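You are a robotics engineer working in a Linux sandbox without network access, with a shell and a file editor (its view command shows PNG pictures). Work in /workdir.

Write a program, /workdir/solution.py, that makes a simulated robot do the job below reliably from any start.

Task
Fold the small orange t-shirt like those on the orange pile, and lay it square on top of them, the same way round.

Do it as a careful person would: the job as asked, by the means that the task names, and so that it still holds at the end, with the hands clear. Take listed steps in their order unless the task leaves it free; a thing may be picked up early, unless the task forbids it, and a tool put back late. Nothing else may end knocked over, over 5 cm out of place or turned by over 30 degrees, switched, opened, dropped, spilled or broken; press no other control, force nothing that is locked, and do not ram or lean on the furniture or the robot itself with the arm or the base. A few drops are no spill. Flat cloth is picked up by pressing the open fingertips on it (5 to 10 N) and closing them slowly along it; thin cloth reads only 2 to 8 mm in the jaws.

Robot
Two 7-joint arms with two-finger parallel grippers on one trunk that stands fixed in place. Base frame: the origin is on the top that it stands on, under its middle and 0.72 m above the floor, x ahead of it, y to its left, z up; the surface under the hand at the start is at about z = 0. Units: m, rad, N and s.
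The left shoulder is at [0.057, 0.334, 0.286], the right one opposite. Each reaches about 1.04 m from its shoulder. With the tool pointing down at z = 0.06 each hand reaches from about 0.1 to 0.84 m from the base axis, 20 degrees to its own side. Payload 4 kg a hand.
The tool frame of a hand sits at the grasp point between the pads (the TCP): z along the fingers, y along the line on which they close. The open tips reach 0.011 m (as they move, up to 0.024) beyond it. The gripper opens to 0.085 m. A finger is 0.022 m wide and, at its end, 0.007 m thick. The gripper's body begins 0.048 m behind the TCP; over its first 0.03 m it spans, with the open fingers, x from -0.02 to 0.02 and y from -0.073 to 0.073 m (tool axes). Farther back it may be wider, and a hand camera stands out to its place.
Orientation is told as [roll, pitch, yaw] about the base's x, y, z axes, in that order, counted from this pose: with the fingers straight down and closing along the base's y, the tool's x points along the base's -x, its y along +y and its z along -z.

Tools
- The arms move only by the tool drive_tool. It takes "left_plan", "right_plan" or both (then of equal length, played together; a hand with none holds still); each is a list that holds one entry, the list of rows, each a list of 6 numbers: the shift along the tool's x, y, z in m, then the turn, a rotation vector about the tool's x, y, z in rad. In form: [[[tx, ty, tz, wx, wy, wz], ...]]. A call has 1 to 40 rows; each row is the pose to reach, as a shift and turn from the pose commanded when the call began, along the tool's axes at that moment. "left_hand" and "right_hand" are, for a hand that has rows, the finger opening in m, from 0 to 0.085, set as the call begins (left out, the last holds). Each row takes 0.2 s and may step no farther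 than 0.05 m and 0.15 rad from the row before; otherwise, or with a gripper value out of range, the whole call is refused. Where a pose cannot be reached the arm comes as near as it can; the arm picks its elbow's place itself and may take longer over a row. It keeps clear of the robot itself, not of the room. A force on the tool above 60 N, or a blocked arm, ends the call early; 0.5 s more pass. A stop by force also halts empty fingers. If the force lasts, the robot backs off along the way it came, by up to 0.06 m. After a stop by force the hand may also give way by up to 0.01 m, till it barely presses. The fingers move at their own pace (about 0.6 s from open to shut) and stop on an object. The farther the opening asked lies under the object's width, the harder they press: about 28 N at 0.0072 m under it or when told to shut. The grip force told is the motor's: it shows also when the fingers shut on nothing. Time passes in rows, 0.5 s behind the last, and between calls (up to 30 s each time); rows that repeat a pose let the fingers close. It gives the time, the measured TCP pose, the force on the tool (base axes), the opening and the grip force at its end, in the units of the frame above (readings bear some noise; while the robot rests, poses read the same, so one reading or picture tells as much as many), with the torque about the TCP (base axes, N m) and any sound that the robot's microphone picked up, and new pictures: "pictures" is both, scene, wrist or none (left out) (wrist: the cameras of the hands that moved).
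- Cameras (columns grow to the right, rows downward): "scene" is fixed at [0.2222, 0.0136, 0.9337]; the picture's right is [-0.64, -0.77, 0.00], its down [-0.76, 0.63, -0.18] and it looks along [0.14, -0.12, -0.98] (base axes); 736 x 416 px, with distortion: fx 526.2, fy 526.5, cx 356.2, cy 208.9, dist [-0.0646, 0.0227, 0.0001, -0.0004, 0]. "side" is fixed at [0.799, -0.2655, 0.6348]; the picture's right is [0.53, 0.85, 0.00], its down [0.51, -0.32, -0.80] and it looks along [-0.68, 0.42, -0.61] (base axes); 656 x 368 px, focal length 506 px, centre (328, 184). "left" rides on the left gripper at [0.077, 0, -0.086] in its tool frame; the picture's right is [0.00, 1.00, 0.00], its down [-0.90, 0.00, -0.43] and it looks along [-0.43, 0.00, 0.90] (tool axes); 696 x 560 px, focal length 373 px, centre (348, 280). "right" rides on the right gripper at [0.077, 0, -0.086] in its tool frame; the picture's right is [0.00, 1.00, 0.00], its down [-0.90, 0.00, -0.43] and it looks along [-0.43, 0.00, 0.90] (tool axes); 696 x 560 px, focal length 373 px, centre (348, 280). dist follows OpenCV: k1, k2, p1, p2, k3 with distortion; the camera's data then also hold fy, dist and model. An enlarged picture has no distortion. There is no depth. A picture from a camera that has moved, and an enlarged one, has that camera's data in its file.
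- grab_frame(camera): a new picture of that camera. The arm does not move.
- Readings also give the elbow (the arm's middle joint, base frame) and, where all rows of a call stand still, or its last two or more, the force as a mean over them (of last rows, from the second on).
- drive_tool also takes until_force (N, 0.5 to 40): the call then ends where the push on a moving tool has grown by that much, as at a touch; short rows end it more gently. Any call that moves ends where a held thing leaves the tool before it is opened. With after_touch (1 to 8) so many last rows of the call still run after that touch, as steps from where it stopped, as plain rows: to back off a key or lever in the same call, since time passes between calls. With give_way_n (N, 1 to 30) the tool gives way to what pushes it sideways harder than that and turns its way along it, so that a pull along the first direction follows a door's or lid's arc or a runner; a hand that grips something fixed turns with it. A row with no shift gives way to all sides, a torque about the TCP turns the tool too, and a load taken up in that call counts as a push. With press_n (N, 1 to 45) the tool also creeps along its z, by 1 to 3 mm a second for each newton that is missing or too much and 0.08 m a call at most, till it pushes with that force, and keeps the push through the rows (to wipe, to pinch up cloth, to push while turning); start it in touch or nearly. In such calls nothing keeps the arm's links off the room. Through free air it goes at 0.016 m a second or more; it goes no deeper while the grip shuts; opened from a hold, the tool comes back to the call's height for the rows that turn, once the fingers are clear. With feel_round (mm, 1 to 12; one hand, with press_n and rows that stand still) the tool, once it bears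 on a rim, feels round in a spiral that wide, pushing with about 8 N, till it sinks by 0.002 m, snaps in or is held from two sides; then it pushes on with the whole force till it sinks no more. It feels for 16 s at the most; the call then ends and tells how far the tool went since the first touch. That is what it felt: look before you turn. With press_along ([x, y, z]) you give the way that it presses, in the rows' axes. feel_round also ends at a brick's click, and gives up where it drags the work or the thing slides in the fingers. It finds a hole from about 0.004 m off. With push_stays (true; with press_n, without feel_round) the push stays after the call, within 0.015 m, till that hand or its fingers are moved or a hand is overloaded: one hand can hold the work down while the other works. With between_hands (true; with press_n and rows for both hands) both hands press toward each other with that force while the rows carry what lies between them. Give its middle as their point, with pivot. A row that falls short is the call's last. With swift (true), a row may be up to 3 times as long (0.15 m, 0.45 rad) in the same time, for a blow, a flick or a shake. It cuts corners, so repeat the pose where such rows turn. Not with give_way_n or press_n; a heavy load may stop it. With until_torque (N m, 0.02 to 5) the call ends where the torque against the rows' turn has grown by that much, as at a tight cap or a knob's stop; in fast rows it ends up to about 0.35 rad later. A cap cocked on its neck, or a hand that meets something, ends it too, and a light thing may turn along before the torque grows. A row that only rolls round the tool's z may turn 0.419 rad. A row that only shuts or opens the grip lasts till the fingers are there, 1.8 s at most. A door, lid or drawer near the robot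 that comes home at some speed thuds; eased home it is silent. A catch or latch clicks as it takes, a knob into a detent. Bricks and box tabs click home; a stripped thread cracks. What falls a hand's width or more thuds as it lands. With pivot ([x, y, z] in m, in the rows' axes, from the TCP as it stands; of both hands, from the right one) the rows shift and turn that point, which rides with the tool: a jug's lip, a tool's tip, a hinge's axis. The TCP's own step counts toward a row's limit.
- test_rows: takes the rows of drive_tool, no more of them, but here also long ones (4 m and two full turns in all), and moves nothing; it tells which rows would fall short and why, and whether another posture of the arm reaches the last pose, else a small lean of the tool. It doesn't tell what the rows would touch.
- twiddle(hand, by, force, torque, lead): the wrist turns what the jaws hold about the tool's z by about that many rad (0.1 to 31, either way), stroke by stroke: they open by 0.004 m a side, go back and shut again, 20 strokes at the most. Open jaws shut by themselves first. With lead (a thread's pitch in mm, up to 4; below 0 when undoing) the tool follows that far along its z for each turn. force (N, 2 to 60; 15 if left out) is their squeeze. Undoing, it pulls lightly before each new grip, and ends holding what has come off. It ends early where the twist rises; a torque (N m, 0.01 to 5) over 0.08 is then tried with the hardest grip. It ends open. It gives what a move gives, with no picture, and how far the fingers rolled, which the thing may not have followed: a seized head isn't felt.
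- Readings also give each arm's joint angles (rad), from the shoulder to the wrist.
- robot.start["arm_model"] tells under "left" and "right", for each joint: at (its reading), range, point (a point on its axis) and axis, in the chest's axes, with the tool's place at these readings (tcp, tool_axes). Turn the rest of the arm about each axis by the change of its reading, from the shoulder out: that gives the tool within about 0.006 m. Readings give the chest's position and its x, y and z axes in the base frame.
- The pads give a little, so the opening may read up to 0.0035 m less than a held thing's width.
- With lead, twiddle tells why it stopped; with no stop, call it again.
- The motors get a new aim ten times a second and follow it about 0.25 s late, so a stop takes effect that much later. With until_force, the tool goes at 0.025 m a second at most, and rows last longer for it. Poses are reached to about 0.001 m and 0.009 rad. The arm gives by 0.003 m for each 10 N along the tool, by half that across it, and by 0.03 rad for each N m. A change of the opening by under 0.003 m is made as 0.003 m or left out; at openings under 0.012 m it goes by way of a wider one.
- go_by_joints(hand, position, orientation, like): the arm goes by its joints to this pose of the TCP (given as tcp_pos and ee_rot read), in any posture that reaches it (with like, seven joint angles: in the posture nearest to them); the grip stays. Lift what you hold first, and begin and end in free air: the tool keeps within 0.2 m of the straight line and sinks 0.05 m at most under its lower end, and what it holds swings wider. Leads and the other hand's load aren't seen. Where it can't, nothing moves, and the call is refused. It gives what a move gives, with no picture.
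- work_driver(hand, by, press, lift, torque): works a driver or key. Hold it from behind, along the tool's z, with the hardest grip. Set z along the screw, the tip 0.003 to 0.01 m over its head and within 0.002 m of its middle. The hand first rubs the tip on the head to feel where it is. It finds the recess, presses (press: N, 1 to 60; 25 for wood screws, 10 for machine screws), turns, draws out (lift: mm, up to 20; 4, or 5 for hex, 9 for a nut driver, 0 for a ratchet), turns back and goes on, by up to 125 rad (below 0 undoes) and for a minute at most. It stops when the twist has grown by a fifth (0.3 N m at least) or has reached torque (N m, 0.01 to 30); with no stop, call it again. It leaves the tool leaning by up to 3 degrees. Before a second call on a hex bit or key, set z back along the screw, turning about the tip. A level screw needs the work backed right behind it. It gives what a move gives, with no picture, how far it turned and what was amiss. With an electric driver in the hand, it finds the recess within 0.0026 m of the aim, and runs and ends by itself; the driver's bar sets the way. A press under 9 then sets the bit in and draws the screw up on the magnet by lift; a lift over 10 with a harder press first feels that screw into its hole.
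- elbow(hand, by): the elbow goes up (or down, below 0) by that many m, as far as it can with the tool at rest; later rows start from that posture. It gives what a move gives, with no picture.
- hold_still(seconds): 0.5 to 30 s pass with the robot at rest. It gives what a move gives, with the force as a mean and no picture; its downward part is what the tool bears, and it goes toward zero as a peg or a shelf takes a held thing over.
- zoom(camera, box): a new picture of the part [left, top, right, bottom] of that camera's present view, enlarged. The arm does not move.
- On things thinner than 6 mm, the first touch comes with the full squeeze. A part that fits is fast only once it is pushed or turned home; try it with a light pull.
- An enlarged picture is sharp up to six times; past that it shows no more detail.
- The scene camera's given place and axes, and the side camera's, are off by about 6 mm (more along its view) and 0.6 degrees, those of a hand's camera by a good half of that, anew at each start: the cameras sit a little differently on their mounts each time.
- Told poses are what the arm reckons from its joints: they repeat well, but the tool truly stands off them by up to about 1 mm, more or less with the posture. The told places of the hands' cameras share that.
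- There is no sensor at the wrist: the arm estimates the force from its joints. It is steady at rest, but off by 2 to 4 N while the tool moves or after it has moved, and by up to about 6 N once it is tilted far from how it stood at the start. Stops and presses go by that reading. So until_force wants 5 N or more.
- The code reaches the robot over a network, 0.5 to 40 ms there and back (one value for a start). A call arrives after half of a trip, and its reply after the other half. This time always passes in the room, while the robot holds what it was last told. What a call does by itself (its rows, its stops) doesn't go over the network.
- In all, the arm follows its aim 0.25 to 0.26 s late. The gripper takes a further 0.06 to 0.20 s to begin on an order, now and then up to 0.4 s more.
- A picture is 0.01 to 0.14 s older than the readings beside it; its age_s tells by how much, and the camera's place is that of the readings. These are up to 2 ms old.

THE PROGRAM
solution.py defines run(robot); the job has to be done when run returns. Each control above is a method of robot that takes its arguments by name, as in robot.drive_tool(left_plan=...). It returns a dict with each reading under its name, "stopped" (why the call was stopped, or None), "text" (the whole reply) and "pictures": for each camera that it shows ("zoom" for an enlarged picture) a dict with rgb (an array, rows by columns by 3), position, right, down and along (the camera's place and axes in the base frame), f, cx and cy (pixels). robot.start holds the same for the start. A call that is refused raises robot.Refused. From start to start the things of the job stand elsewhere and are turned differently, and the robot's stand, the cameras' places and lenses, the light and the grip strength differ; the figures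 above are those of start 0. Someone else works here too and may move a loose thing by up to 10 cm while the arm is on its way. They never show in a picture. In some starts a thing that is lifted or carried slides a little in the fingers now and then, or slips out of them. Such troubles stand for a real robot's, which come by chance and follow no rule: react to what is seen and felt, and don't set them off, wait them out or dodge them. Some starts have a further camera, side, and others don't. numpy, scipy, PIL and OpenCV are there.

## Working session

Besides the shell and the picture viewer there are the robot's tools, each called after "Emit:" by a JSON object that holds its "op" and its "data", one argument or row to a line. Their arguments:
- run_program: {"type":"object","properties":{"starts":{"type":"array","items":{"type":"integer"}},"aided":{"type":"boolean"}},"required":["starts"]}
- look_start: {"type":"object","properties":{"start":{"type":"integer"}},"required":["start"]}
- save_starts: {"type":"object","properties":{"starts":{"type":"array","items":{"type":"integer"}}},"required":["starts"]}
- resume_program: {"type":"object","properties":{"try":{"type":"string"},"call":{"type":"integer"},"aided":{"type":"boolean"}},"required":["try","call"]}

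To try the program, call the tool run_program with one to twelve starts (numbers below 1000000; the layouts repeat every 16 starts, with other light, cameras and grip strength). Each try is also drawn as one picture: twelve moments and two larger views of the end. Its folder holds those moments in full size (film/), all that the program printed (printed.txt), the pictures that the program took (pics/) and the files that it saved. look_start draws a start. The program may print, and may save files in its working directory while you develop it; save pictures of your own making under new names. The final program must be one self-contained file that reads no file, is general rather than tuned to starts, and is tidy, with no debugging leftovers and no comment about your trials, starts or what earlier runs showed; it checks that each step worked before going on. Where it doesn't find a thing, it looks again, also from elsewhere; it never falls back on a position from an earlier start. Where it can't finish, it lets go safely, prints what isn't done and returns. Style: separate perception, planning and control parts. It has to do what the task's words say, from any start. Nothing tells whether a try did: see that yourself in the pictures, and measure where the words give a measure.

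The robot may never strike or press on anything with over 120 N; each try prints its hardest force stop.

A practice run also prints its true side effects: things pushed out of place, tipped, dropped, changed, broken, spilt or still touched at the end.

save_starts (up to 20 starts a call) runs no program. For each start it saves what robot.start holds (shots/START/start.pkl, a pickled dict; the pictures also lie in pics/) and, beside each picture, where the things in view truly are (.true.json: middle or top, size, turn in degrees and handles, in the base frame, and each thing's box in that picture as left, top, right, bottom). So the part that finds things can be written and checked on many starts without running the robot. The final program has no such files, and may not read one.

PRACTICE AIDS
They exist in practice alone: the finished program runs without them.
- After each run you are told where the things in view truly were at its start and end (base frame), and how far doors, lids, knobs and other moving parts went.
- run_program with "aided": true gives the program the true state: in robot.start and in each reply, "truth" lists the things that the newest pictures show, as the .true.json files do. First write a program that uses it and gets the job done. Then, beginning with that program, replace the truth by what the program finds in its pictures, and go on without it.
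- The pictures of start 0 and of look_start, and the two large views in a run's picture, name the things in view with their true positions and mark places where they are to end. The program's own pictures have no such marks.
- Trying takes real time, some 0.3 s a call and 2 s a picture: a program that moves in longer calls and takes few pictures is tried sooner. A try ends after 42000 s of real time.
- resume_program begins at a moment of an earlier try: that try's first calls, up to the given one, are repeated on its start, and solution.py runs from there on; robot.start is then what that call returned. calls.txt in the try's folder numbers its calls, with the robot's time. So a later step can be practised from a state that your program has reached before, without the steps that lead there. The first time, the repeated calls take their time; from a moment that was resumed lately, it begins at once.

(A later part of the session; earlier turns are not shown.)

```bash
cd /workdir/dev; ls; wc -l s1_geo.py s2_see.py s3_arm.py s4_plan.py s5_act.py wrap.py; cat mk.sh; cat s1_geo.py
```

```text
c1.py
data.py
e1.py
e10.py
e11.py
e12.py
e13.py
e14.py
e15.py
e16.py
e17.py
e2.py
e3.py
e4.py
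e5.py
e6.py
e7.py
e8.py
e9.py
ed.py
fake.py
fakerun.py
kin.py
lib.py
lib0.py
mk.sh
mont.py
o1.txt
o2.txt
old
op.py
p_ctl0.py
p_fit.py
p_head.py
p_kin.py
p_start.py
rl.py
s1_geo.py
s2_see.py
s3_arm.py
s4_plan.py
s5_act.py
show.py
sim.py
stack.py
t1.py
t10.py
t11.py
t12.py
t13.py
t14.py
t15.py
t16.py
t17.py
t18.py
t19.py
t2.py
t20.py
t21.py
t22.py
t23.py
t24.py
t25.py
t26.py
t27.py
t28.py
t29.py
t3.py
t30.py
t31.py
t32.py
t33.py
t34.py
t35.py
t36.py
t37.py
t38.py
t39.py
t4.py
t40.py
t41.py
t42.py
t43.py
t44.py
t45.py
t46.py
t47.py
t48.py
t49.py
t5.py
t50.py
t51.py
t52.py
t53.py
t54.py
t55.py
t6.py
t7.py
t8.py
t9.py
tfit.py
viz.py
wrap.py
  195 s1_geo.py
  359 s2_see.py
  362 s3_arm.py
  290 s4_plan.py
  433 s5_act.py
   95 wrap.py
 1734 total
#!/bin/bash
# mk.sh [extra dev files]: builds solution.py
cd /workdir/dev && cat s1_geo.py s2_see.py s3_arm.py s4_plan.py s5_act.py "$@" > ../solution.py
"""Folds the loose t-shirt like those on the pile and lays it on top of them.

The shirt is lifted and laid out until it lies flat on its face. Its sides are then folded in, its hem is
brought up to its shoulders, and the packet is turned over onto the pile. Every step begins with a fresh
look, and the look decides which step comes next.
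"""
import itertools
from collections import namedtuple
from functools import partial

import cv2
import numpy as np
from scipy import ndimage
from scipy.spatial.transform import Rotation

HANDS = ("left", "right")
OTHER = {"left": "right", "right": "left"}
TOOL_DOWN = np.diag([-1.0, 1.0, -1.0])
TIP = 0.024          # how far the shut fingertips reach beyond the TCP
MIRROR = np.array([-1.0, 1.0])


class Setback(Exception):
    """A step did not go as planned; the job goes on from a fresh look."""


# =========================================================================== geometry

def norm(v):
    return np.linalg.norm(v, axis=-1)


def unit(v):
    return np.asarray(v, float) / max(np.linalg.norm(v), 1e-9)


def heading(angle):
    return np.stack([np.cos(angle), np.sin(angle)], -1)


def angle_of(v):
    return np.arctan2(v[..., 1], v[..., 0])


def left_of(v):
    return np.array([-v[1], v[0]])


def wrap(angle):
    return (angle + np.pi) % (2 * np.pi) - np.pi


def excess(value, limit):
    return np.maximum(0, value - limit)


def at_height(xy, z):
    xy = np.asarray(xy)[..., :2]
    return np.concatenate([xy, np.full(xy.shape[:-1] + (1,), z)], -1)


def evenly(polygon, spacing):
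    """Points at even distances round a closed polygon."""
    closed = np.vstack([polygon, polygon[:1]])
    run = np.r_[0, np.cumsum(norm(np.diff(closed, axis=0)))]
    at = np.linspace(0, run[-1], max(8, int(run[-1] / spacing)), endpoint=False)
    return np.stack([np.interp(at, run, closed[:, i]) for i in (0, 1)], 1)


def disc(radius, spacing):
    """Points of a grid that fill a disc round the origin."""
    steps = np.arange(-int(radius / spacing), int(radius / spacing) + 1) * spacing
    points = np.array(list(itertools.product(steps, steps)))
    return points[norm(points) <= radius]


def sample(field, cells):
    """Values of a grid at places given in (row, column)."""
    flat = cells.astype(np.float32).reshape(-1, 2)
    grid = np.resize(flat, ((len(flat) + 1023) // 1024, 1024, 2))
    values = cv2.remap(field, grid[..., 1], grid[..., 0], cv2.INTER_LINEAR, borderMode=cv2.BORDER_REPLICATE)
    return values.ravel()[:len(flat)].reshape(cells.shape[:-1])


def behind_balls(origin, rays, centres, radii):
    """Which unit rays from the origin meet one of the balls."""
    away = norm(centres - origin)
    apart = away > radii + 0.015
    limits = np.sqrt(away[apart] ** 2 - radii[apart] ** 2)
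    return (rays @ (centres[apart] - origin).T > limits).any(-1)


class Frame:
    """A place and a turn on the table. On a shirt, x runs across it and y from its collar toward its hem."""

    def __init__(self, origin, angle):
        self.origin, self.angle = np.asarray(origin, float), float(angle)
        self.axes = heading(np.array([angle, angle + np.pi / 2]))

    def place(self, points):
        return np.asarray(points) @ self.axes + self.origin

    def local(self, points):
        return (np.asarray(points) - self.origin) @ self.axes.T


class Way:
    """A pose of the fingertips. At yaw 0 the fingers close along y and the camera stands out to -x;
    `lean` is the level direction toward which the fingers point, with the angle as its length.
    `step` is the longest row on the way to this pose."""

    def __init__(self, xy, z, yaw, lean=(0.0, 0.0), step=0.045):
        self.tip, self.yaw = np.array([xy[0], xy[1], z], float), float(yaw)
        self.lean, self.step = np.asarray(lean, float), step

    @classmethod
    def of_tool(cls, tcp, axes):
        fingers = axes[:, 2]
        lean = unit(fingers[:2]) * np.arccos(np.clip(-fingers[2], -1, 1))
        upright = Rotation.from_rotvec([lean[1], -lean[0], 0]).as_matrix().T @ axes
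        tip = tcp + TIP * fingers
        return cls(tip, tip[2], angle_of(-upright[:2, 0]), lean)

    def but(self, xy=None, z=None, yaw=None, lean=None, step=None):
        return Way(self.tip if xy is None else xy, self.tip[2] if z is None else z,
                   self.yaw if yaw is None else yaw, self.lean if lean is None else lean, step or self.step)

    def toward(self, other, share):
        tip = self.tip + share * (other.tip - self.tip)
        return Way(tip, tip[2], self.yaw + share * (other.yaw - self.yaw),
                   self.lean + share * (other.lean - self.lean))

    def rows_to(self, other):
        lean, spin = norm(other.lean - self.lean), abs(other.yaw - self.yaw)
        shift = norm(other.tip - self.tip) + TIP * lean
        turn = np.hypot(spin, lean) + 0.3 * min(lean, spin)
        return max(1, int(np.ceil(max(shift / other.step, turn / 0.14))))


def tool_poses(ways):
    """TCP positions and tool axes of a list of poses."""
    lean = np.array([[w.lean[1], -w.lean[0], 0.0] for w in ways])
    spin = np.array([[0.0, 0.0, w.yaw] for w in ways])
    axes = (Rotation.from_rotvec(lean) * Rotation.from_rotvec(spin)).as_matrix() @ TOOL_DOWN
    return np.array([w.tip for w in ways]) - TIP * axes[:, :, 2], axes


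def in_rows(routes):
    """Cuts routes of equal length, each beginning with its starting pose, into rows played together."""
    rows = {hand: [] for hand in routes}
    for k in range(1, len(next(iter(routes.values())))):
        count = max(route[k - 1].rows_to(route[k]) for route in routes.values())
        for hand, route in routes.items():
            rows[hand] += [route[k - 1].toward(route[k], (i + 1) / count) for i in range(count)]
    return rows


def fingertip_drop(opening):
    """How much less far the fingertips reach at this opening than when shut."""
    swing = (opening / 2 - 0.0053) / 0.057
    return 0.057 * (1 - np.sqrt(1 - swing ** 2))


class Shape:
    """A region of the plane given by its outline, with its signed distance (below 0 inside)."""
    CELL = 0.002

    def __init__(self, outline):
        outline = np.asarray(outline, float)
        area = cv2.contourArea(outline.astype(np.float32), oriented=True)
        self.outline, self.area = (outline, area) if area > 0 else (outline[::-1], -area)
        self.corner = outline.min(0) - 0.1
        mask = np.zeros(((outline.max(0) + 0.1 - self.corner) / self.CELL).astype(int), np.uint8)
        cv2.fillPoly(mask, [np.round((outline - self.corner)[:, ::-1] / self.CELL * 16).astype(np.int32)], 1, shift=4)
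        self.middle = self.corner + np.argwhere(mask).mean(0) * self.CELL
        field = ndimage.distance_transform_edt(1 - mask) - ndimage.distance_transform_edt(mask)
        self.field = (ndimage.gaussian_filter(field - 0.5 * np.sign(field) + 0.5, 0.7) * self.CELL).astype(np.float32)

    def distance(self, points):
        return sample(self.field, (np.asarray(points) - self.corner) / self.CELL)

    def sides(self, tolerance, hull=False):
        """The outline as straight pieces (start, end), counter-clockwise."""
        points = self.outline.astype(np.float32)
        points = cv2.approxPolyDP(cv2.convexHull(points) if hull else points, tolerance, True)[:, 0].astype(float)
        return list(zip(points, np.roll(points, -1, 0)))

    def tips(self):
        """The corners that stand out: (point, outward direction, sharpness from 0.5 to 1)."""
        edge, ring = evenly(self.outline, 0.004), heading(np.linspace(0, 2 * np.pi, 48, endpoint=False))
        outside = np.mean([np.clip(0.5 + self.distance(edge[:, None] + r * ring) / 0.008, 0, 1)
                           for r in (0.02, 0.035, 0.05)], 0)
        sharpness = outside.mean(1)
        peaks = (sharpness == ndimage.maximum_filter1d(sharpness, 21, mode="wrap")) & (sharpness > 0.52)
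        return [(edge[i], unit(outside[i] @ ring), sharpness[i]) for i in np.flatnonzero(peaks)]
```

```bash
cd /workdir/dev; cat s5_act.py
```

```text
# =========================================================================== control

class Hands:
    """Moves the arms, takes the pictures and feels whether cloth is held."""

    def __init__(self, robot, planner):
        self.robot, self.planner, self.reading = robot, planner, robot.start
        self.at = {hand: self.measured(hand) for hand in HANDS}

    def measured(self, hand):
        axes = Rotation.from_euler("xyz", self.reading[hand + "_ee_rot"]).as_matrix() @ TOOL_DOWN
        return Way.of_tool(np.array(self.reading[hand + "_tcp_pos"]), axes)

    @property
    def joints(self):
        return {hand: np.array(self.reading[hand + "_joint angles"]) for hand in HANDS}

    def holds(self, hands, least=THIN.least):
        return all(least < self.reading[hand + "_width"] < 0.025 for hand in hands)

    def view(self, camera):
        balls = self.planner.balls(self.joints, {hand: self.reading[hand + "_width"] for hand in HANDS})
        return View(self.reading["pictures"][camera], *balls)

    def play(self, rows, opening=None, **options):
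        """Plays rows for one or both hands, and tells how many of them were reached."""
        count = len(next(iter(rows.values())))
        for first in range(0, count, 40):
            call = dict(options)
            for hand, ways in rows.items():
                tcp, axes = tool_poses([self.at[hand]] + ways[first:first + 40])
                turns = Rotation.from_matrix(axes[0].T @ axes[1:]).as_rotvec()
                call[hand + "_plan"] = [np.hstack([(tcp[1:] - tcp[0]) @ axes[0], turns]).tolist()]
                if opening is not None:
                    call[hand + "_hand"] = opening
            self.reading = self.robot.drive_tool(**call)
            now = {hand: self.measured(hand) for hand in rows}
            misses = np.max([[norm(way.tip - now[hand].tip) + 0.15 * abs(wrap(way.yaw - now[hand].yaw))
                              + 0.15 * norm(way.lean - now[hand].lean) for way in ways[first:first + 40]]
                             for hand, ways in rows.items()], 0)
            arrived = not self.reading["stopped"] and misses[-1] < 0.022
            reached = first + (len(misses) - 1 if arrived else int(np.argmin(misses)))
            for hand, ways in rows.items():
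                goal = ways[reached]
                self.at[hand] = goal if arrived else now[hand].but(yaw=goal.yaw + wrap(now[hand].yaw - goal.yaw))
            if not arrived:
                return reached
        return count

    def drive(self, routes, opening=None, **options):
        rows = in_rows({hand: [self.at[hand]] + list(route) for hand, route in routes.items()})
        return self.play(rows, opening, **options) == len(next(iter(rows.values())))

    def jump(self, hand, way, posture):
        """Goes by the joints; where that is refused, by way of the pose at the side."""
        if np.abs(posture - self.joints[hand]).max() < 0.02:
            return
        for stops in ([(way, posture)], [self.planner.parked(hand, self.joints), (way, posture)]):
            try:
                for stop, like in stops:
                    (tcp,), (axes,) = tool_poses([stop])
                    self.reading = self.robot.go_by_joints(
                        hand=hand, position=tcp.tolist(), like=like.tolist(),
                        orientation=Rotation.from_matrix(axes @ TOOL_DOWN).as_euler("xyz").tolist())
                    self.at[hand] = self.measured(hand)
                    if self.reading["stopped"] or norm(self.at[hand].tip - stop.tip) > 0.01:
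                        raise Setback(f"the {hand} arm was stopped on its way")
                    self.at[hand] = stop
                return
            except self.robot.Refused:
                continue
        self.planner.barred[hand].append(posture)
        raise Setback(f"the {hand} arm found no way")

    def travel(self, goals):
        for move in self.planner.sequence(goals, self.joints):
            self.jump(*move)

    def look(self, wanted, height, not_from=()):
        """Looks at points of the table with the camera of one hand; gives that hand and its view."""
        hand, goals = self.planner.viewpoint(wanted, height, self.joints, not_from)
        self.travel(goals)
        self.drive({hand: [self.at[hand]]}, OPEN, pictures="wrist")
        return hand, self.view(hand)

    def look_beside(self, hand):
        """A second view from a little to the side, with the camera turned as before."""
        here, arm = self.at[hand], self.planner.arms[hand]
        ways = [here.but(xy=here.tip[:2] + side * 0.13 * left_of(heading(here.yaw))) for side in (-1, 1)]
        cost = lambda way: arm.follow(self.joints[hand][None], in_rows({hand: [here, way]})[hand])[1][0]
        self.drive({hand: [min(ways, key=lambda way: cost(way) + self.planner.strain(hand, way.tip[:2]))]})
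        self.drive({hand: [self.at[hand]]}, pictures="wrist")
        return self.view(hand)

    def hover(self, plan):
        """Brings the hands over the spots that they are to pinch; gives their views."""
        self.travel({hand: (plan.approach[hand], plan.postures[hand]) if hand in plan.approach
                     else self.planner.parked(hand, self.joints) for hand in HANDS})
        for hand, way in plan.over.items():
            self.at[hand] = self.at[hand].but(yaw=way.yaw + wrap(self.at[hand].yaw - way.yaw))
        if not self.drive({hand: [way] for hand, way in plan.over.items()}, plan.grip.bite, pictures="wrist"):
            raise Setback("the hands did not get over the cloth")
        return {hand: self.view(hand) for hand in plan.over}

    def pinch(self, spots, grip):
        """Presses the open fingertips on the cloth and closes them along it."""
        bite = grip.bite
        depth = {hand: way.tip[2] + 0.001 + 0.009 * np.sin(norm(way.lean)) for hand, way in spots.items()}
        pressed = lambda hand: spots[hand].but(z=depth[hand] - fingertip_drop(bite), step=0.012)
        if not self.drive({hand: [way.but(z=way.tip[2] + 0.05), way.but(z=way.tip[2] + 0.02), pressed(hand)]
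                           for hand, way in spots.items()}):
            raise Setback("the fingers did not get down to the cloth")
        for _ in range(4):
            light = [hand for hand in spots if self.reading[hand + "_wrist_force"][2] < 3.0]
            if light:
                depth.update({hand: depth[hand] - 0.002 for hand in light})
                self.drive({hand: [pressed(hand)] for hand in light})
        self.drive({hand: [way.but(z=depth[hand])] * 2 for hand, way in spots.items()}, 0.0)
        if not self.holds(spots, grip.least):
            raise Setback("the pinch caught too little cloth")

    def carry(self, routes):
        """Follows the routes with the cloth, and feels for it where it hangs and at the end. After a slip or a stop
        high up, it is brought back down the same way."""
        rows = in_rows({hand: [self.at[hand]] + route for hand, route in routes.items()})
        heights = np.array([way.tip[2] for way in next(iter(rows.values()))])
        hung = np.flatnonzero(heights > heights.max() - 1e-6)[-1] + 1
        done = 0
        for stop in [hung, len(heights)] if heights.max() > 0.22 else [len(heights)]:
            done += self.play({hand: ways[done:stop] for hand, ways in rows.items()})
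            if done < stop or not self.holds(routes):
                trouble = "the arms did not get through" if self.holds(routes) else "the cloth slipped from the fingers"
                if done > 1 and heights[done - 1] > heights[-1] + 0.06:
                    self.drive({hand: ways[done - 1::-1] for hand, ways in rows.items()})
                raise Setback(trouble)

    def let_go(self, hands):
        """Opens the fingers a little and lifts them clear, from wherever they are."""
        for _ in range(3):
            if self.drive({hand: [self.at[hand]] * 2 + [self.at[hand].but(z=max(self.at[hand].tip[2], HOVER))]
                           for hand in hands}, LOOSE):
                return

    def carry_out(self, plan):
        try:
            self.pinch(plan.pinch, plan.grip)
            self.carry(plan.carry)
        except (Setback, self.robot.Refused):
            self.let_go(plan.pinch)
            raise
        if not self.drive({hand: [self.at[hand]] * 2 + ways for hand, ways in plan.retreat.items()}, LOOSE):
            self.let_go(plan.pinch)


LAY_OUT, FOLD_SIDE, FOLD_HEM, TRANSFER = "lay it out", "fold a side in", "fold the hem up", "lay it on the pile"
# A planned step: its name, its plan, and the kind of hold or the side that it takes.
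Step = namedtuple("Step", "name plan detail", defaults=[None])


class Job:
    """Looks, picks the next step from what is seen, and has the hands take it."""
    STEPS = 45
    SEARCH = [(0.35, 0.0), (0.35, 0.4), (0.35, -0.4), (0.6, 0.2), (0.6, -0.2), (0.12, 0.18), (0.12, -0.18),
              (0.1, 0.6), (0.1, -0.6)]

    def __init__(self, robot):
        self.table = TableTop()
        self.planner = Planner(robot.start, self.table)
        self.hands = Hands(robot, self.planner)
        self.pile = None
        self.sites = []              # the places at which the shirt can be folded
        self.angle = None            # how the shirt is turned, from the first fold on
        self.folded = []             # the sides that have been folded in since it lay flat
        self.misses = 0              # how often in a row the hands have failed to take a step
        self.expected = None         # points that the shirt is expected to cover
        self.last_ends = []          # where the hands last let go
        self.holds = []              # the kinds of hold by which it has been laid out
        self.refused = 0             # how often it lay flat, but not well enough to be folded
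        self.on_pile = False         # whether it has been laid on the pile, or has fallen there
        self.doubted = False         # whether the last step was given up on a closer look
        self.leads = []
        for camera in sorted(robot.start["pictures"], key=lambda name: (name in HANDS, name == "scene")):
            labels = from_above([self.hands.view(camera)], 0.02)
            self.table.update(labels)
            self.leads += [patch for patch in patches_on(labels) if norm(patch.shape.middle) < 0.85]

    # ----------------------------------------------------------------------- looking

    def spots_to_search(self, liking):
        spots = []
        for spot in [patch.shape.middle for patch in sorted(self.leads, key=liking)] + list(np.array(self.SEARCH)):
            if all(norm(spot - other) > 0.1 for other in spots):
                spots.append(spot)
        return spots

    def measure_pile(self, spot):
        hand, view = self.hands.look(spot + disc(0.17, 0.04), 0.3)
        return Pile([view, self.hands.look_beside(hand)], spot)

    def find_pile(self):
        spots = self.spots_to_search(lambda patch: (patch.print_at is None, -patch.shape.area))
        spots = ([self.pile.box.middle] if self.pile else []) + spots
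        for _ in range(len(spots) + 3):
            if not spots:
                break
            try:
                pile = self.measure_pile(spots.pop(0))
            except Setback:
                continue
            if pile.top < 0.018:         # a single shirt
                continue
            if pile.seen.whole and pile.box:
                if self.pile and norm(pile.box.middle - self.pile.box.middle) > 0.03:
                    self.sites = []
                self.pile = pile
                return
            spots.insert(0 if not pile.seen.whole else len(spots), pile.seen.shape.middle)
        raise Setback("the pile was not found")

    def survey(self, wanted):
        """The shirt as seen from above, with more looks while a part of it is out of sight; or None."""
        views, patch = [], None
        while len(views) < 3 and (not views or (patch and not patch.whole)):
            height = np.clip(0.9 * np.ptp(wanted, axis=0).max(), 0.32, 0.46)
            views.insert(0, self.hands.look(wanted, height, [view.position for view in views])[1])
            if np.mean(views[0].labels_at(self.pile.box.inside[None], self.pile.top) == TABLE) > 0.05:
                self.find_pile()
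            labels = from_above(views, pile=self.pile)
            patch = next((patch for patch in patches_on(labels) if patch.shape.area > 0.012), None)
            if patch and not patch.whole:
                wanted = (patch.cut[::4, None] + disc(0.06, 0.04)).reshape(-1, 2)
                if len(views) == 1:
                    wanted = np.vstack([wanted[::3], evenly(patch.shape.outline, 0.02)])
        if self.angle is None:
            self.table.update(labels, patch)
        return patch

    def find_shirt(self):
        spots = [spot for spot in self.spots_to_search(lambda patch: -patch.shape.area)
                 if self.pile.box.beyond(spot) > 0.02]
        for wanted in [self.expected] * (self.expected is not None) + [spot + disc(0.26, 0.05) for spot in spots]:
            patch = self.survey(wanted)
            if patch:
                self.expected = patch.shape.middle + disc(0.26, 0.05)
                return patch
        self.on_pile = True
        raise Setback("the shirt was not found on the table")

    def still_there(self, plan, patch, views):
        """Whether the hovering hands see the cloth where the survey saw it."""
        steps = np.arange(-0.06, 0.06, 0.003)
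        for hand, view in views.items():
            points = plan.pinch[hand].tip[:2] + np.stack(np.meshgrid(steps, steps), -1)
            labels, inside = view.labels_at(points, 0.004), patch.shape.distance(points)
            missing, extra = (labels == TABLE) & (inside < -0.012), (labels == CLOTH) & (inside > 0.016)
            if np.mean(missing | (extra & (self.pile.box.beyond(points) > 0.03))) > 0.06:
                return False
        return True

    def lies_square(self, stack):
        """Whether the top shirt of this stack lies square on the pile that was measured before."""
        pile = self.pile.box
        top = Box(stack.seen.shape, pile.frame.angle)
        aside, along = pile.frame.local(stack.print_at) - pile.frame.local(self.pile.print_at) - [0, PRINT_SHIFT]
        overhang, turn = pile.beyond(top.rim()).max(), abs(wrap(top.frame.angle - pile.frame.angle))
        print(f"on the pile: print off by {1000 * aside:.0f} and {1000 * along:.0f} mm, overhang {1000 * overhang:.0f} mm, "
              f"sticking out {1000 * top.sticks_out:.0f} mm, turned {np.degrees(turn):.0f} degrees")
        return (stack.top > self.pile.top + 0.012 and abs(aside) < 0.02 and abs(along) < 0.025 and overhang < 0.025
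                and top.sticks_out < 0.018 and turn < 0.14)

    # ----------------------------------------------------------------------- deciding

    @property
    def folder(self):
        return Folder(self.planner, self.pile, self.hands.joints)

    def next_fold(self, patch):
        """The step that follows the folds made so far, or None if the shirt does not lie as they should leave it."""
        shape, folder = patch.shape, self.folder
        box = Box(shape, self.angle)
        if patch.print_at is not None or self.misses > 4 or not self.folded:
            return None
        if len(self.folded) > 1 and box.filled > 0.8 and abs(box.width - folder.width) < 0.025 and box.sticks_out < 0.025:
            self.angle = box.frame.angle
            if abs(box.length - LENGTH) < 0.04:
                return Step(FOLD_HEM, folder.hem(box.frame, end_points(shape, box, HEM_MARGIN)))
            if abs(box.length - folder.length) < 0.022:
                self.find_pile()
                return Step(TRANSFER, self.folder.transfer(box.frame, box.length, end_points(shape, box, PACKET_MARGIN)))
        side = self.folded[0]
        frame, crease = half_folded(shape, self.angle, side, folder.width / 2) or (None, None)
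        if frame and len(self.folded) < 3:
            self.angle = frame.angle
            return Step(FOLD_SIDE, folder.side_of(shape, frame, -side, crease), -side)
        return None

    def first_fold(self, patch, parts):
        """The fold of one side if the shirt lies flat on its face where it can be folded, else None.
        Each time that it is laid out anew for a small fault, a little more is let pass."""
        frame, misfit = body_frame(patch.shape, parts)
        if misfit > 0.025 or patch.print_at is not None:
            return None
        lenience, folder = min(self.refused, 3), self.folder
        steps = [Step(FOLD_SIDE, folder.side_of(patch.shape, frame, side), side) for side in (1, -1)]
        self.sites = self.sites or folder.sites()
        fair = min([site.cost for site in self.sites], default=np.inf) + 12 + 6 * lenience
        if misfit > 0.013 + 0.004 * lenience or not all(step.plan for step in steps) or self.misses > 3 \
                or folder.cost(frame, SNUG + 1 + lenience) >= fair:
            self.refused += 1
            return None
        self.angle, self.refused, self.folded = frame.angle, 0, []
        return max(steps, key=lambda step: step.plan.cost)

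    def in_a_row(self, kind):
        return len(list(itertools.takewhile(kind.__eq__, reversed(self.holds))))

    def lay_step(self, choices, middle):
        """The step for the first of these choices of holds that the arms can carry out."""
        for holds in choices:
            if holds[0].final and not self.sites:
                self.sites = self.folder.sites()
            candidates = [candidate for hold in holds
                          for candidate in lay_candidates(hold, middle, self.planner, self.hands.joints, self.sites)]
            plan = self.planner.best(candidates, self.hands.joints, EASY if holds[0].pattern is None else SNUG)
            if plan:
                return Step(LAY_OUT, plan, holds[0].kind)
        raise Setback("no hold on the shirt is within reach")

    def next_lay(self, patch, collar, hem):
        """The best way to lift the shirt and lay it out again. The shoulders leave the sleeves smoothest, but a flat
        shirt is turned over by its hem, since its collar would flop back."""
        area, face_up, known = patch.shape.area, patch.print_at is not None, []
        if collar.score > np.interp(area, (0.055, 0.065, 0.088, 0.1), (1.0, 0.85, 0.5, 0.34)):
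            known.append((collar.score + 0.4 - 0.3 * self.in_a_row("collar") - 0.7 * (face_up and area > 0.115), "collar", collar))
        if hem.score > np.interp(area, (0.06, 0.09), (0.8, 0.58)):
            known.append((hem.score - 0.2 * self.in_a_row("hem"), "hem", hem))
        known = sorted((choice for choice in known if choice[0] > 0.2), key=lambda choice: -choice[0])
        if all(kind in ("collar", "hem") for kind in ([None] * 7 + self.holds)[-7:]):
            known = []
        choices = [final_holds(kind, part, face_up) for _, kind, part in known]
        choices += [passing_holds(kind, part) for _, kind, part in known]
        return self.lay_step(choices + blind_holds(patch.shape, self.last_ends, self.in_a_row("tip"))[:6], patch.shape.middle)

    def next_step(self, patch):
        if self.angle is not None:
            step = self.next_fold(patch)
            if step and step.plan:
                return step
            self.angle, self.holds = None, []
        parts = find_collar(patch.shape), find_hem(patch.shape)
        return self.first_fold(patch, parts) or self.next_lay(patch, *parts)

    # ----------------------------------------------------------------------- doing

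    def carry_out(self, step):
        """Takes the planned step, and notes where the shirt should lie after it."""
        name, plan, detail = step
        if self.misses > 1:
            plan.grip = plan.grip._replace(least=THIN.least)
        if name == LAY_OUT:
            self.holds.append(detail)
        self.misses += 1
        self.hands.carry_out(plan)
        self.misses = 0
        self.last_ends, self.on_pile = [way.tip[:2] for way in plan.release.values()], name == TRANSFER
        start, end = (np.mean([way.tip[:2] for way in ways.values()], 0) for ways in (plan.pinch, plan.release))
        if name == LAY_OUT:
            hung = np.mean([route[-len(DESCENT)].tip[:2] for route in plan.carry.values()], 0)
            self.expected = end + 0.36 * (hung - end) + disc(0.28, 0.05)
        elif name == FOLD_SIDE:
            self.folded.append(detail)
        elif name == FOLD_HEM:
            self.expected = end + 0.17 * (start - end) + disc(0.17, 0.04)

    def work_on_table(self):
        patch = self.find_shirt()
        step = self.next_step(patch)
        print(step.name)
        views = self.hands.hover(step.plan)
        self.doubted = not self.doubted and not self.still_there(step.plan, patch, views)
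        if self.doubted:
            raise Setback("the shirt has been moved")
        self.carry_out(step)

    def look_at_stack(self):
        """The pile with the shirt on it, or None if no print shows there."""
        for shift in ((0.0, 0.0), (0.04, 0.04), (-0.04, -0.04)):
            try:
                return self.measure_pile(self.pile.box.middle + shift)
            except Setback as trouble:
                print("setback:", trouble)
        return None

    def take_off_pile(self, stack):
        """Lifts the shirt off the pile by a spot well inside the pile's edges."""
        print("take it off the pile")
        box, self.angle, self.holds = self.pile.box, None, []
        spot = box.middle if stack is None else box.middle + np.clip(stack.seen.shape.middle - box.middle, -0.03, 0.03)
        seat = self.pile.top + 0.006 - 0.003 * min(self.misses, 2)
        step = self.lay_step([[Hold.by_tip(spot, axis, seat)] for axis in box.frame.axes], box.middle)
        self.hands.hover(step.plan)
        self.on_pile = self.misses < 3
        self.carry_out(step)

    def step(self):
        """Takes one step; tells whether the job is done."""
        if self.pile is None:
            self.find_pile()
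        if not self.on_pile:
            self.work_on_table()
            return False
        stack = self.look_at_stack()
        if stack and self.lies_square(stack):
            return True
        self.take_off_pile(stack)
        return False

    def run(self):
        for _ in range(self.STEPS):
            try:
                if self.step():
                    return True
            except (Setback, self.hands.robot.Refused) as trouble:
                print("setback:", trouble)
        return False


def run(robot):
    job = Job(robot)
    if not job.run():
        print("not done: the shirt does not lie folded on the pile")
```

```bash
cd /workdir/dev; cat s2_see.py
```

```text
# =========================================================================== perception: pictures

UNSEEN, THING, TABLE, CLOTH, WHITE = range(5)
CELL, MAP_CORNER, MAP_SIZE = 0.002, np.array([-0.4, -0.9]), (650, 900)
MAP = (MAP_CORNER + CELL * np.moveaxis(np.indices(MAP_SIZE), 0, -1)).astype(np.float32)


def distance_to(mask):
    """How many cells each cell lies from the mask."""
    return cv2.distanceTransform((~mask).astype(np.uint8), cv2.DIST_L2, 5)


def map_mask(polygon):
    mask = np.zeros(MAP_SIZE, np.uint8)
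    cv2.fillPoly(mask, [np.round((polygon - MAP_CORNER)[:, ::-1] / CELL).astype(np.int32)], 1)
    return mask > 0


def label_pixels(rgb, hidden):
    """Sorts pixels by how their colour differs from the table's, which is the cool one in the picture."""
    colour = cv2.GaussianBlur(rgb.astype(np.float32), (0, 0), 0.8) + 4
    red, yellow = np.moveaxis(np.log(colour[..., :2] / colour[..., 1:]), -1, 0)
    warmth = cv2.GaussianBlur(red + yellow, (0, 0), 1.5)
    cool = (warmth < 0.3) & (colour[..., 1] > 40) & ~hidden
    if cool.sum() < 2000:
        return np.full(hidden.shape, UNSEEN, np.uint8)
    red, yellow = red - np.percentile(red[cool], 35), yellow - np.median(yellow[cool])
    parts = ndimage.label(ndimage.binary_opening((red > 0.53) & (yellow > 0.3) & ~hidden))[0]
    core, around = np.zeros_like(hidden), np.zeros_like(hidden)
    for index in np.flatnonzero(np.bincount(parts.ravel())[1:] > 300) + 1:
        part = parts == index
        ring = (np.abs(distance_to(part) - 18) < 12) & (parts == 0) & ~hidden
        if 0.58 < red[part].mean() < 0.97 and cool[ring].sum() > 0.45 * ring.sum() + 100:
            core, around = core | part, around | (ring & cool)
    if not core.any():
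        return np.full(hidden.shape, UNSEEN, np.uint8)
    table, away = np.median(colour[around], 0), distance_to(core)
    white = (colour[..., 0] > max(0.85 * np.median(colour[core][:, 0]), 1.35 * table[0])) & (yellow < 0.33)
    white = ndimage.binary_opening(white & (red > np.median(red[around]) + 0.1))
    labels = np.full(hidden.shape, THING, np.uint8)
    labels[(warmth < np.median(warmth[around]) + 0.11) & (colour[..., 1] > 0.35 * table[1])] = TABLE
    labels[white & (away < 20)] = WHITE
    labels[(red > np.median(red[core]) - 0.26) & (yellow > 0.25) & (away < 4)] = CLOTH
    labels[hidden] = UNSEEN
    return labels


class View:
    """One picture with its pixels labelled; what the robot itself hides counts as unseen."""

    def __init__(self, picture, centres, radii):
        self.picture, self.position = picture, np.array(picture["position"], float)
        self.axes = np.array([picture[name] for name in ("right", "down", "along")], float)
        rows, columns = picture["rgb"].shape[:2]
        v, u = np.mgrid[1.5:rows:4, 1.5:columns:4]
        rays = at_height(np.stack([u - picture["cx"], v - picture["cy"]], -1), picture["f"]) @ self.axes
        hidden = behind_balls(self.position, rays / norm(rays)[..., None], centres, radii)
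        self.labels = label_pixels(picture["rgb"], np.kron(hidden, np.ones((4, 4)))[:rows, :columns] > 0)

    def labels_at(self, points, z):
        """The labels of a grid of points on the level at this height."""
        picture = self.picture
        seen = (at_height(points, z) - self.position) @ self.axes.T
        depth = np.maximum(seen[..., 2], 1e-3)
        x, y = np.clip(seen[..., 0] / depth, -1.2, 1.2), np.clip(seen[..., 1] / depth, -1.2, 1.2)
        if picture.get("dist") is not None:
            k1, k2, p1, p2, k3 = (list(picture["dist"]) + [0.0] * 5)[:5]
            r = x * x + y * y
            radial = 1 + r * (k1 + r * (k2 + r * k3))
            x, y = (x * radial + 2 * p1 * x * y + p2 * (r + 2 * x * x),
                    y * radial + p1 * (r + 2 * y * y) + 2 * p2 * x * y)
        u = np.where(seen[..., 2] > 0.02, picture["cx"] + picture["f"] * x, -9)
        v = picture["cy"] + picture.get("fy", picture["f"]) * y
        return cv2.remap(self.labels, u.astype(np.float32), v.astype(np.float32), cv2.INTER_NEAREST)

    def onto_level(self, points, z):
        """Where points are seen to lie on the level at this height."""
        rays = points - self.position
        return (self.position + rays * (z - self.position[2]) / rays[..., 2:])[..., :2]


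def from_above(views, z=0.004, pile=None):
    """A map of labels from some views, the first ones counting first. The pile's cloth is left out."""
    labels = np.zeros(MAP_SIZE, np.uint8)
    for view in views:
        seen = view.labels_at(MAP, z)
        if pile is not None:
            rim = pile.box.rim(0.012)
            shadow = np.vstack([rim, view.onto_level(at_height(rim, pile.top), z)]).astype(np.float32)
            seen[map_mask(cv2.convexHull(shadow)[:, 0]) & (seen >= CLOTH)] = THING
        labels = np.where(labels == UNSEEN, seen, labels)
    return labels


class Patch:
    """A piece of orange cloth on a map: its shape, where it runs out of sight and where its print shows."""

    def __init__(self, cells, labels):
        self.shape = Shape(MAP_CORNER + CELL * cells)
        self.cut = MAP_CORNER + CELL * cells[distance_to(labels == UNSEEN)[tuple(cells.T)] < 3]
        self.whole = len(self.cut) < 4
        inside = map_mask(self.shape.outline)
        marks, count = ndimage.label(inside & (labels != CLOTH) & (labels != UNSEEN))
        white = ndimage.sum(labels == WHITE, marks, np.arange(1, count + 1)) * CELL ** 2
        shows = count > 0 and white.max() > 1e-4
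        self.print_at = MAP[marks == 1 + np.argmax(white)].mean(0).astype(float) if shows else None


def patches_on(labels, parted=False):
    """The pieces of cloth on a map, the largest first. With `parted`, those that only touch count as two."""
    cloth = labels == CLOTH
    near_print = distance_to((labels == WHITE) & (distance_to(cloth) < 3)) < 18
    closed = distance_to(distance_to(cloth) > 18) > 18
    mask = ndimage.binary_opening(ndimage.binary_fill_holes(cloth | (closed & near_print)), iterations=2)
    if parted:
        cores = ndimage.label(distance_to(~mask) > 0.06 / CELL)[0]
        nearest = cores[tuple(ndimage.distance_transform_edt(cores == 0, return_indices=True)[1])]
        mask &= ndimage.maximum_filter(nearest, 3) == ndimage.minimum_filter(nearest, 3)
    outlines = cv2.findContours(mask.astype(np.uint8), cv2.RETR_EXTERNAL, cv2.CHAIN_APPROX_NONE)[0]
    outlines = sorted(outlines, key=cv2.contourArea, reverse=True)[:4]
    return [Patch(o[:, 0, ::-1], labels) for o in outlines if cv2.contourArea(o) * CELL ** 2 > 0.004]


class TableTop:
    """Where the table is known to be free, but for the shirt itself."""

    def __init__(self):
        self.bare, self.free = np.zeros(MAP_SIZE, bool), np.zeros(MAP_SIZE, bool)
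        self.to_rim = self.to_things = None

    def update(self, labels, shirt=None):
        free = labels == TABLE
        self.bare |= cv2.medianBlur(free.astype(np.uint8), 9) > 0
        if shirt is not None:
            free |= distance_to(map_mask(shirt.shape.outline)) < 6
        self.free = np.where(labels == UNSEEN, self.free, free)
        outlines = cv2.findContours(self.bare.astype(np.uint8), cv2.RETR_EXTERNAL, cv2.CHAIN_APPROX_SIMPLE)[0]
        top = np.zeros(MAP_SIZE, np.uint8)
        if outlines:
            cv2.fillConvexPoly(top, cv2.convexHull(max(outlines, key=cv2.contourArea)), 1)
        smooth = (cv2.medianBlur(self.free.astype(np.uint8), 9) & top) > 0
        self.to_rim = (distance_to(~smooth) - distance_to(smooth)) * np.float32(CELL)
        self.to_things = distance_to(~smooth & (distance_to(top == 0) > 10)) * np.float32(CELL)

    def room(self, points):
        """How far points are from anything else and from the table's edge; below 0 where it is not free."""
        return sample(self.to_rim, (np.asarray(points) - MAP_CORNER) / CELL)

    def clearance(self, points):
        """How far points are from the other things on the table."""
        return sample(self.to_things, (np.asarray(points) - MAP_CORNER) / CELL)


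# =========================================================================== perception: folded shirts

class Box:
    """The rectangle that a folded shirt fills. Its frame lies at the middle of the collar end."""
    COLLAR = 0.012       # how far the collar's tips stand out of that end

    def __init__(self, shape, angle):
        edge = evenly(shape.outline, 0.003)
        directions = angle_of(np.roll(edge, -6, 0) - np.roll(edge, 6, 0))
        for window in (0.35, 0.2, 0.12, 0.12):
            off = wrap(4 * (directions - angle)) / 4
            angle += np.average(off, weights=np.exp(-(off / window) ** 2) + 1e-9)
        frame, steps = Frame(shape.middle, angle), np.arange(-0.32, 0.32, 0.001)
        inside = shape.distance(frame.place(np.stack(np.meshgrid(steps, steps, indexing="ij"), -1))) < 0
        (left, right), (top, bottom) = self.usual_ends(inside.T, steps), self.usual_ends(inside, steps)
        self.frame = Frame(frame.place([(left + right) / 2, top - self.COLLAR]), angle)
        self.width, self.length = right - left, bottom - top + self.COLLAR
        self.middle = self.frame.place([0, self.length / 2])
        self.inside = evenly(self.rim(-0.022), 0.005)
        self.filled = float(np.mean(shape.distance(evenly(self.rim(-0.018), 0.005)) < 0))
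        self.sticks_out = float(self.beyond(edge).max())

    @staticmethod
    def usual_ends(lines, steps):
        lines = lines[lines.sum(1) > 0.6 * np.percentile(lines.sum(1)[lines.any(1)], 70)]
        return np.median(steps[lines.argmax(1)]), np.median(steps[::-1][lines[:, ::-1].argmax(1)])

    def rim(self, margin=0.0):
        x = self.width / 2 + margin
        top = -margin + (self.COLLAR if margin < 0 else 0)
        return self.frame.place([[-x, top], [x, top], [x, self.length + margin], [-x, self.length + margin]])

    def beyond(self, points):
        """How far points lie outside."""
        half = np.array([self.width, self.length]) / 2
        return (np.abs(self.frame.local(points) - [0, half[1]]) - half).max(-1)


def folded_box(patch):
    """The box of a folded shirt whose print shows, or None if the patch is no such thing. The print lies nearer to
    the fold than to the collar."""
    if patch.print_at is None:
        return None
    corners = cv2.boxPoints(cv2.minAreaRect(patch.shape.outline.astype(np.float32))).astype(float)
    along = max(map(unit, corners - np.roll(corners, 1, 0)), key=lambda side: side @ (patch.print_at - patch.shape.middle))
    box = Box(patch.shape, angle_of(along) - np.pi / 2)
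    return box if box.filled > 0.85 and box.sticks_out < 0.04 and box.width < box.length < 0.32 else None


class Pile:
    """The pile of folded shirts, measured from two views taken side by side."""

    def __init__(self, views, near):
        prints = [self.patch(view, 0.0, near).print_at for view in views]
        if any(point is None for point in prints):
            raise Setback("the print on the pile does not show")
        slopes = [(view.position[:2] - point) / view.position[2] for view, point in zip(views, prints)]
        apart = slopes[0] - slopes[1]
        self.top = float(np.clip((prints[1] - prints[0]) @ apart / (apart @ apart), 0.01, 0.2))
        self.print_at = prints[0] + self.top * slopes[0]
        self.seen = self.patch(views[0], self.top - 0.01, near)
        self.box = folded_box(self.seen)

    @staticmethod
    def patch(view, z, near):
        found = [p for p in patches_on(from_above([view], z), parted=True) if norm(p.shape.middle - near) < 0.2]
        if not found:
            raise Setback("the pile is not where it was")
        return min(found, key=lambda p: norm(p.shape.middle - near) + (p.print_at is None))


# =========================================================================== perception: the loose shirt

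# The shirt's pattern, in m: across from its middle, and down from the collar's tips.
HALF_PATTERN = [(0.0, 0.016), (0.03, 0.012), (0.052, 0.0), (0.066, 0.011), (0.155, 0.049), (0.2, 0.069),
                (0.25, 0.1), (0.2, 0.184), (0.16, 0.172), (0.157, 0.433)]
PATTERN = np.array(HALF_PATTERN + [(-x, y) for x, y in HALF_PATTERN[:0:-1]])
LENGTH, HALF_WIDTH = 0.433, 0.158
PRINT_SHIFT = -0.02     # where its print lies along the pile, from that of the shirts below, when it lies square
FLAT = Shape(PATTERN)
RIM = evenly(FLAT.outline, 0.005)
COLLAR_RIM = RIM[(np.abs(RIM[:, 0]) < 0.1) & (RIM[:, 1] < 0.1)]
HEM_RIM = RIM[RIM[:, 1] > LENGTH - 0.06]
BODY_RIM = RIM[(np.abs(RIM[:, 0]) < 0.13) | (RIM[:, 1] > 0.2)]


def fitted(shape, rim, frame, reach=0.012):
    """The frame, near the given one, in which these points of a rim lie best on the outline."""
    for scale in np.geomspace(reach, 0.005, 8):
        points = frame.place(rim)
        slope = np.stack([shape.distance(points + d) - shape.distance(points - d) for d in 0.002 * np.eye(2)], 1) / 0.004
        middle, off = points.mean(0), shape.distance(points)
        lever = (points - middle)[:, ::-1] * MIRROR
        weights = 1 / (1 + (off / scale) ** 2)
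        rates = np.column_stack([slope, (lever * slope).sum(1)]) * weights[:, None]
        step = np.linalg.solve(rates.T @ rates + np.diag([0.3, 0.3, 0.003]), -rates.T @ (off * weights))
        frame = Frame(Frame(middle + step[:2], step[2]).place(frame.origin - middle), frame.angle + step[2])
    return frame


def agreement(shape, points, tolerance):
    """The share of the points that lie on the outline."""
    return np.exp(-(shape.distance(points) / tolerance) ** 2).mean(-1)


def onto_outline(shape, point, direction, reach):
    """Where a line that comes from outside along this direction meets the outline near the point, or None."""
    line = point + np.outer(np.arange(-reach, reach, 0.001), direction)
    inside = shape.distance(line) < 0
    return line[np.argmax(inside)] if inside.any() and not inside[0] else None


# A part of the shirt that shows in its outline: how sure that is, the pattern's frame there, and pairs of spots by
# which to take it, each given on the table and on the pattern.
Part = namedtuple("Part", "score frame handles")
NO_PART = Part(0.0, None, [])


def find_collar(shape):
    """The collar with the shoulders on either side of it."""
    edge = evenly(shape.outline, 0.004)
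    before, after = np.roll(edge, 14, 0), np.roll(edge, -14, 0)
    frames = [Frame((a + b) / 2, angle_of(b - a)) for a, b in zip(before, after)]
    rough = agreement(shape, np.array([frame.place(COLLAR_RIM - [0, 0.003]) for frame in frames]), 0.007)
    peaks = np.flatnonzero(rough == ndimage.maximum_filter1d(rough, 15, mode="wrap"))
    found = []
    for i, squeeze in itertools.product(peaks[np.argsort(-rough[peaks])][:6], ([1.0, 1.0], [0.88, 1.0])):
        rim = COLLAR_RIM * squeeze
        frame = fitted(shape, rim, frames[i], 0.007)
        notch, *tips = shape.distance(frame.place(np.array([[0, 0.008], [-0.05, 0.008], [0.05, 0.008]]) * squeeze))
        score = squeeze[0] * agreement(shape, frame.place(rim), 0.004) * np.clip((notch - max(tips)) / 0.007, 0, 1)
        handles = [np.stack(pair, 1) for pair in itertools.product(*(shoulder_spots(shape, frame, side) for side in (-1, 1)))]
        if handles:
            found.append(Part(score * np.interp(np.abs(handles[0][1, :, 0]).mean(), (0.08, 0.13), (0.6, 1)), frame, handles))
    return max(found, key=lambda part: part.score, default=NO_PART)


def shoulder_spots(shape, frame, side):
    """Spots just inside a shoulder's edge, the first as far out as that edge runs true; each with its pattern point."""
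    found = []
    for x in np.arange(0.08, 0.165, 0.01):
        point = np.array([side * x, np.interp(x, *np.transpose(HALF_PATTERN[:6]))])
        edge = onto_outline(shape, frame.place(point), frame.axes[1], 0.008 + 0.3 * (x - 0.06))
        if edge is None:
            break
        found.append((edge + 0.009 * frame.axes[1], point + [0, 0.009]))
    return found[:max(1, len(found) - 2)][::-4]


def find_hem(shape):
    """The hem with its two corners."""
    found = []
    for (a, _, _), (b, _, _) in itertools.permutations(shape.tips(), 2):
        frame = Frame(Frame((a + b) / 2, angle_of(b - a)).place([0, -LENGTH]), angle_of(b - a))
        if abs(norm(b - a) - 2 * HALF_WIDTH + 0.01) < 0.035 and frame.local(shape.middle)[1] < LENGTH - 0.08:
            frame = fitted(shape, HEM_RIM, frame)
            points = np.array([[-1], [1]]) * [HALF_WIDTH - 0.014, 0] + [0, LENGTH - 0.008]
            corners = [corner_spot(shape, frame, point) for point in points]
            score = agreement(shape, frame.place(HEM_RIM), 0.012) * min(fit for _, fit in corners)
            found.append(Part(score, frame, [(np.array([spot for spot, _ in corners]), points)]))
    return max(found, key=lambda part: part.score, default=NO_PART)


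def corner_spot(shape, frame, point):
    """Where a point of the pattern lies when the rim near it is fitted by itself, and how well that fits."""
    rim = RIM[norm(RIM - point) < 0.05]
    frame = fitted(shape, rim, frame, 0.02)
    return frame.place(point), agreement(shape, frame.place(rim), 0.006)


def body_frame(shape, parts):
    """The frame in which the shirt's body fits its outline best, and how far that outline is off."""
    frames = [fitted(shape, BODY_RIM, part.frame, 0.02) for part in parts if part.score > 0.2]
    found = [(frame, np.percentile(np.abs(shape.distance(frame.place(BODY_RIM))), 93)) for frame in frames]
    return min(found, key=lambda fit: fit[1], default=(None, np.inf))


def sleeve_end(shape, frame, side):
    """The point of a sleeve that lies farthest out, in the shirt's frame."""
    edge = frame.local(shape.outline)
    edge = edge[edge[:, 1] < 0.22]
    return edge[np.argmax(side * edge[:, 0] - 0.15 * np.abs(edge[:, 1] - 0.08))]


def half_folded(shape, angle, side, crease):
    """For a shirt with this side folded in: its frame, and its crease's distance from the middle as a line over y."""
    rim = BODY_RIM[side * BODY_RIM[:, 0] < 0.06]
    frame = fitted(shape, rim, Frame(Frame(shape.middle, angle).place([0.04 * side, -0.21]), angle), 0.025)
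    heights = np.linspace(0.07, 0.39, 7)
    edge = [onto_outline(shape, frame.place([side * crease, y]), -side * frame.axes[0], 0.028) for y in heights]
    if agreement(shape, frame.place(rim), 0.012) < 0.65 or any(point is None for point in edge):
        return None
    return frame, np.polyfit(heights, np.abs(frame.local(edge)[:, 0]), 1)


def end_points(shape, box, margin):
    """Two points on the end of a folded shirt that is away from its collar, this far from its sides; in the box's frame."""
    points = []
    for side in (-1, 1):
        rim = onto_outline(shape, box.frame.place([side * box.width / 2, box.length - 0.04]), -side * box.frame.axes[0], 0.03)
        x = (side * box.width / 2 if rim is None else box.frame.local(rim)[0]) - side * margin
        end = onto_outline(shape, box.frame.place([x, box.length]), -box.frame.axes[1], 0.04)
        points.append([x, box.length if end is None else box.frame.local(end)[1]])
    return np.array(points)
```

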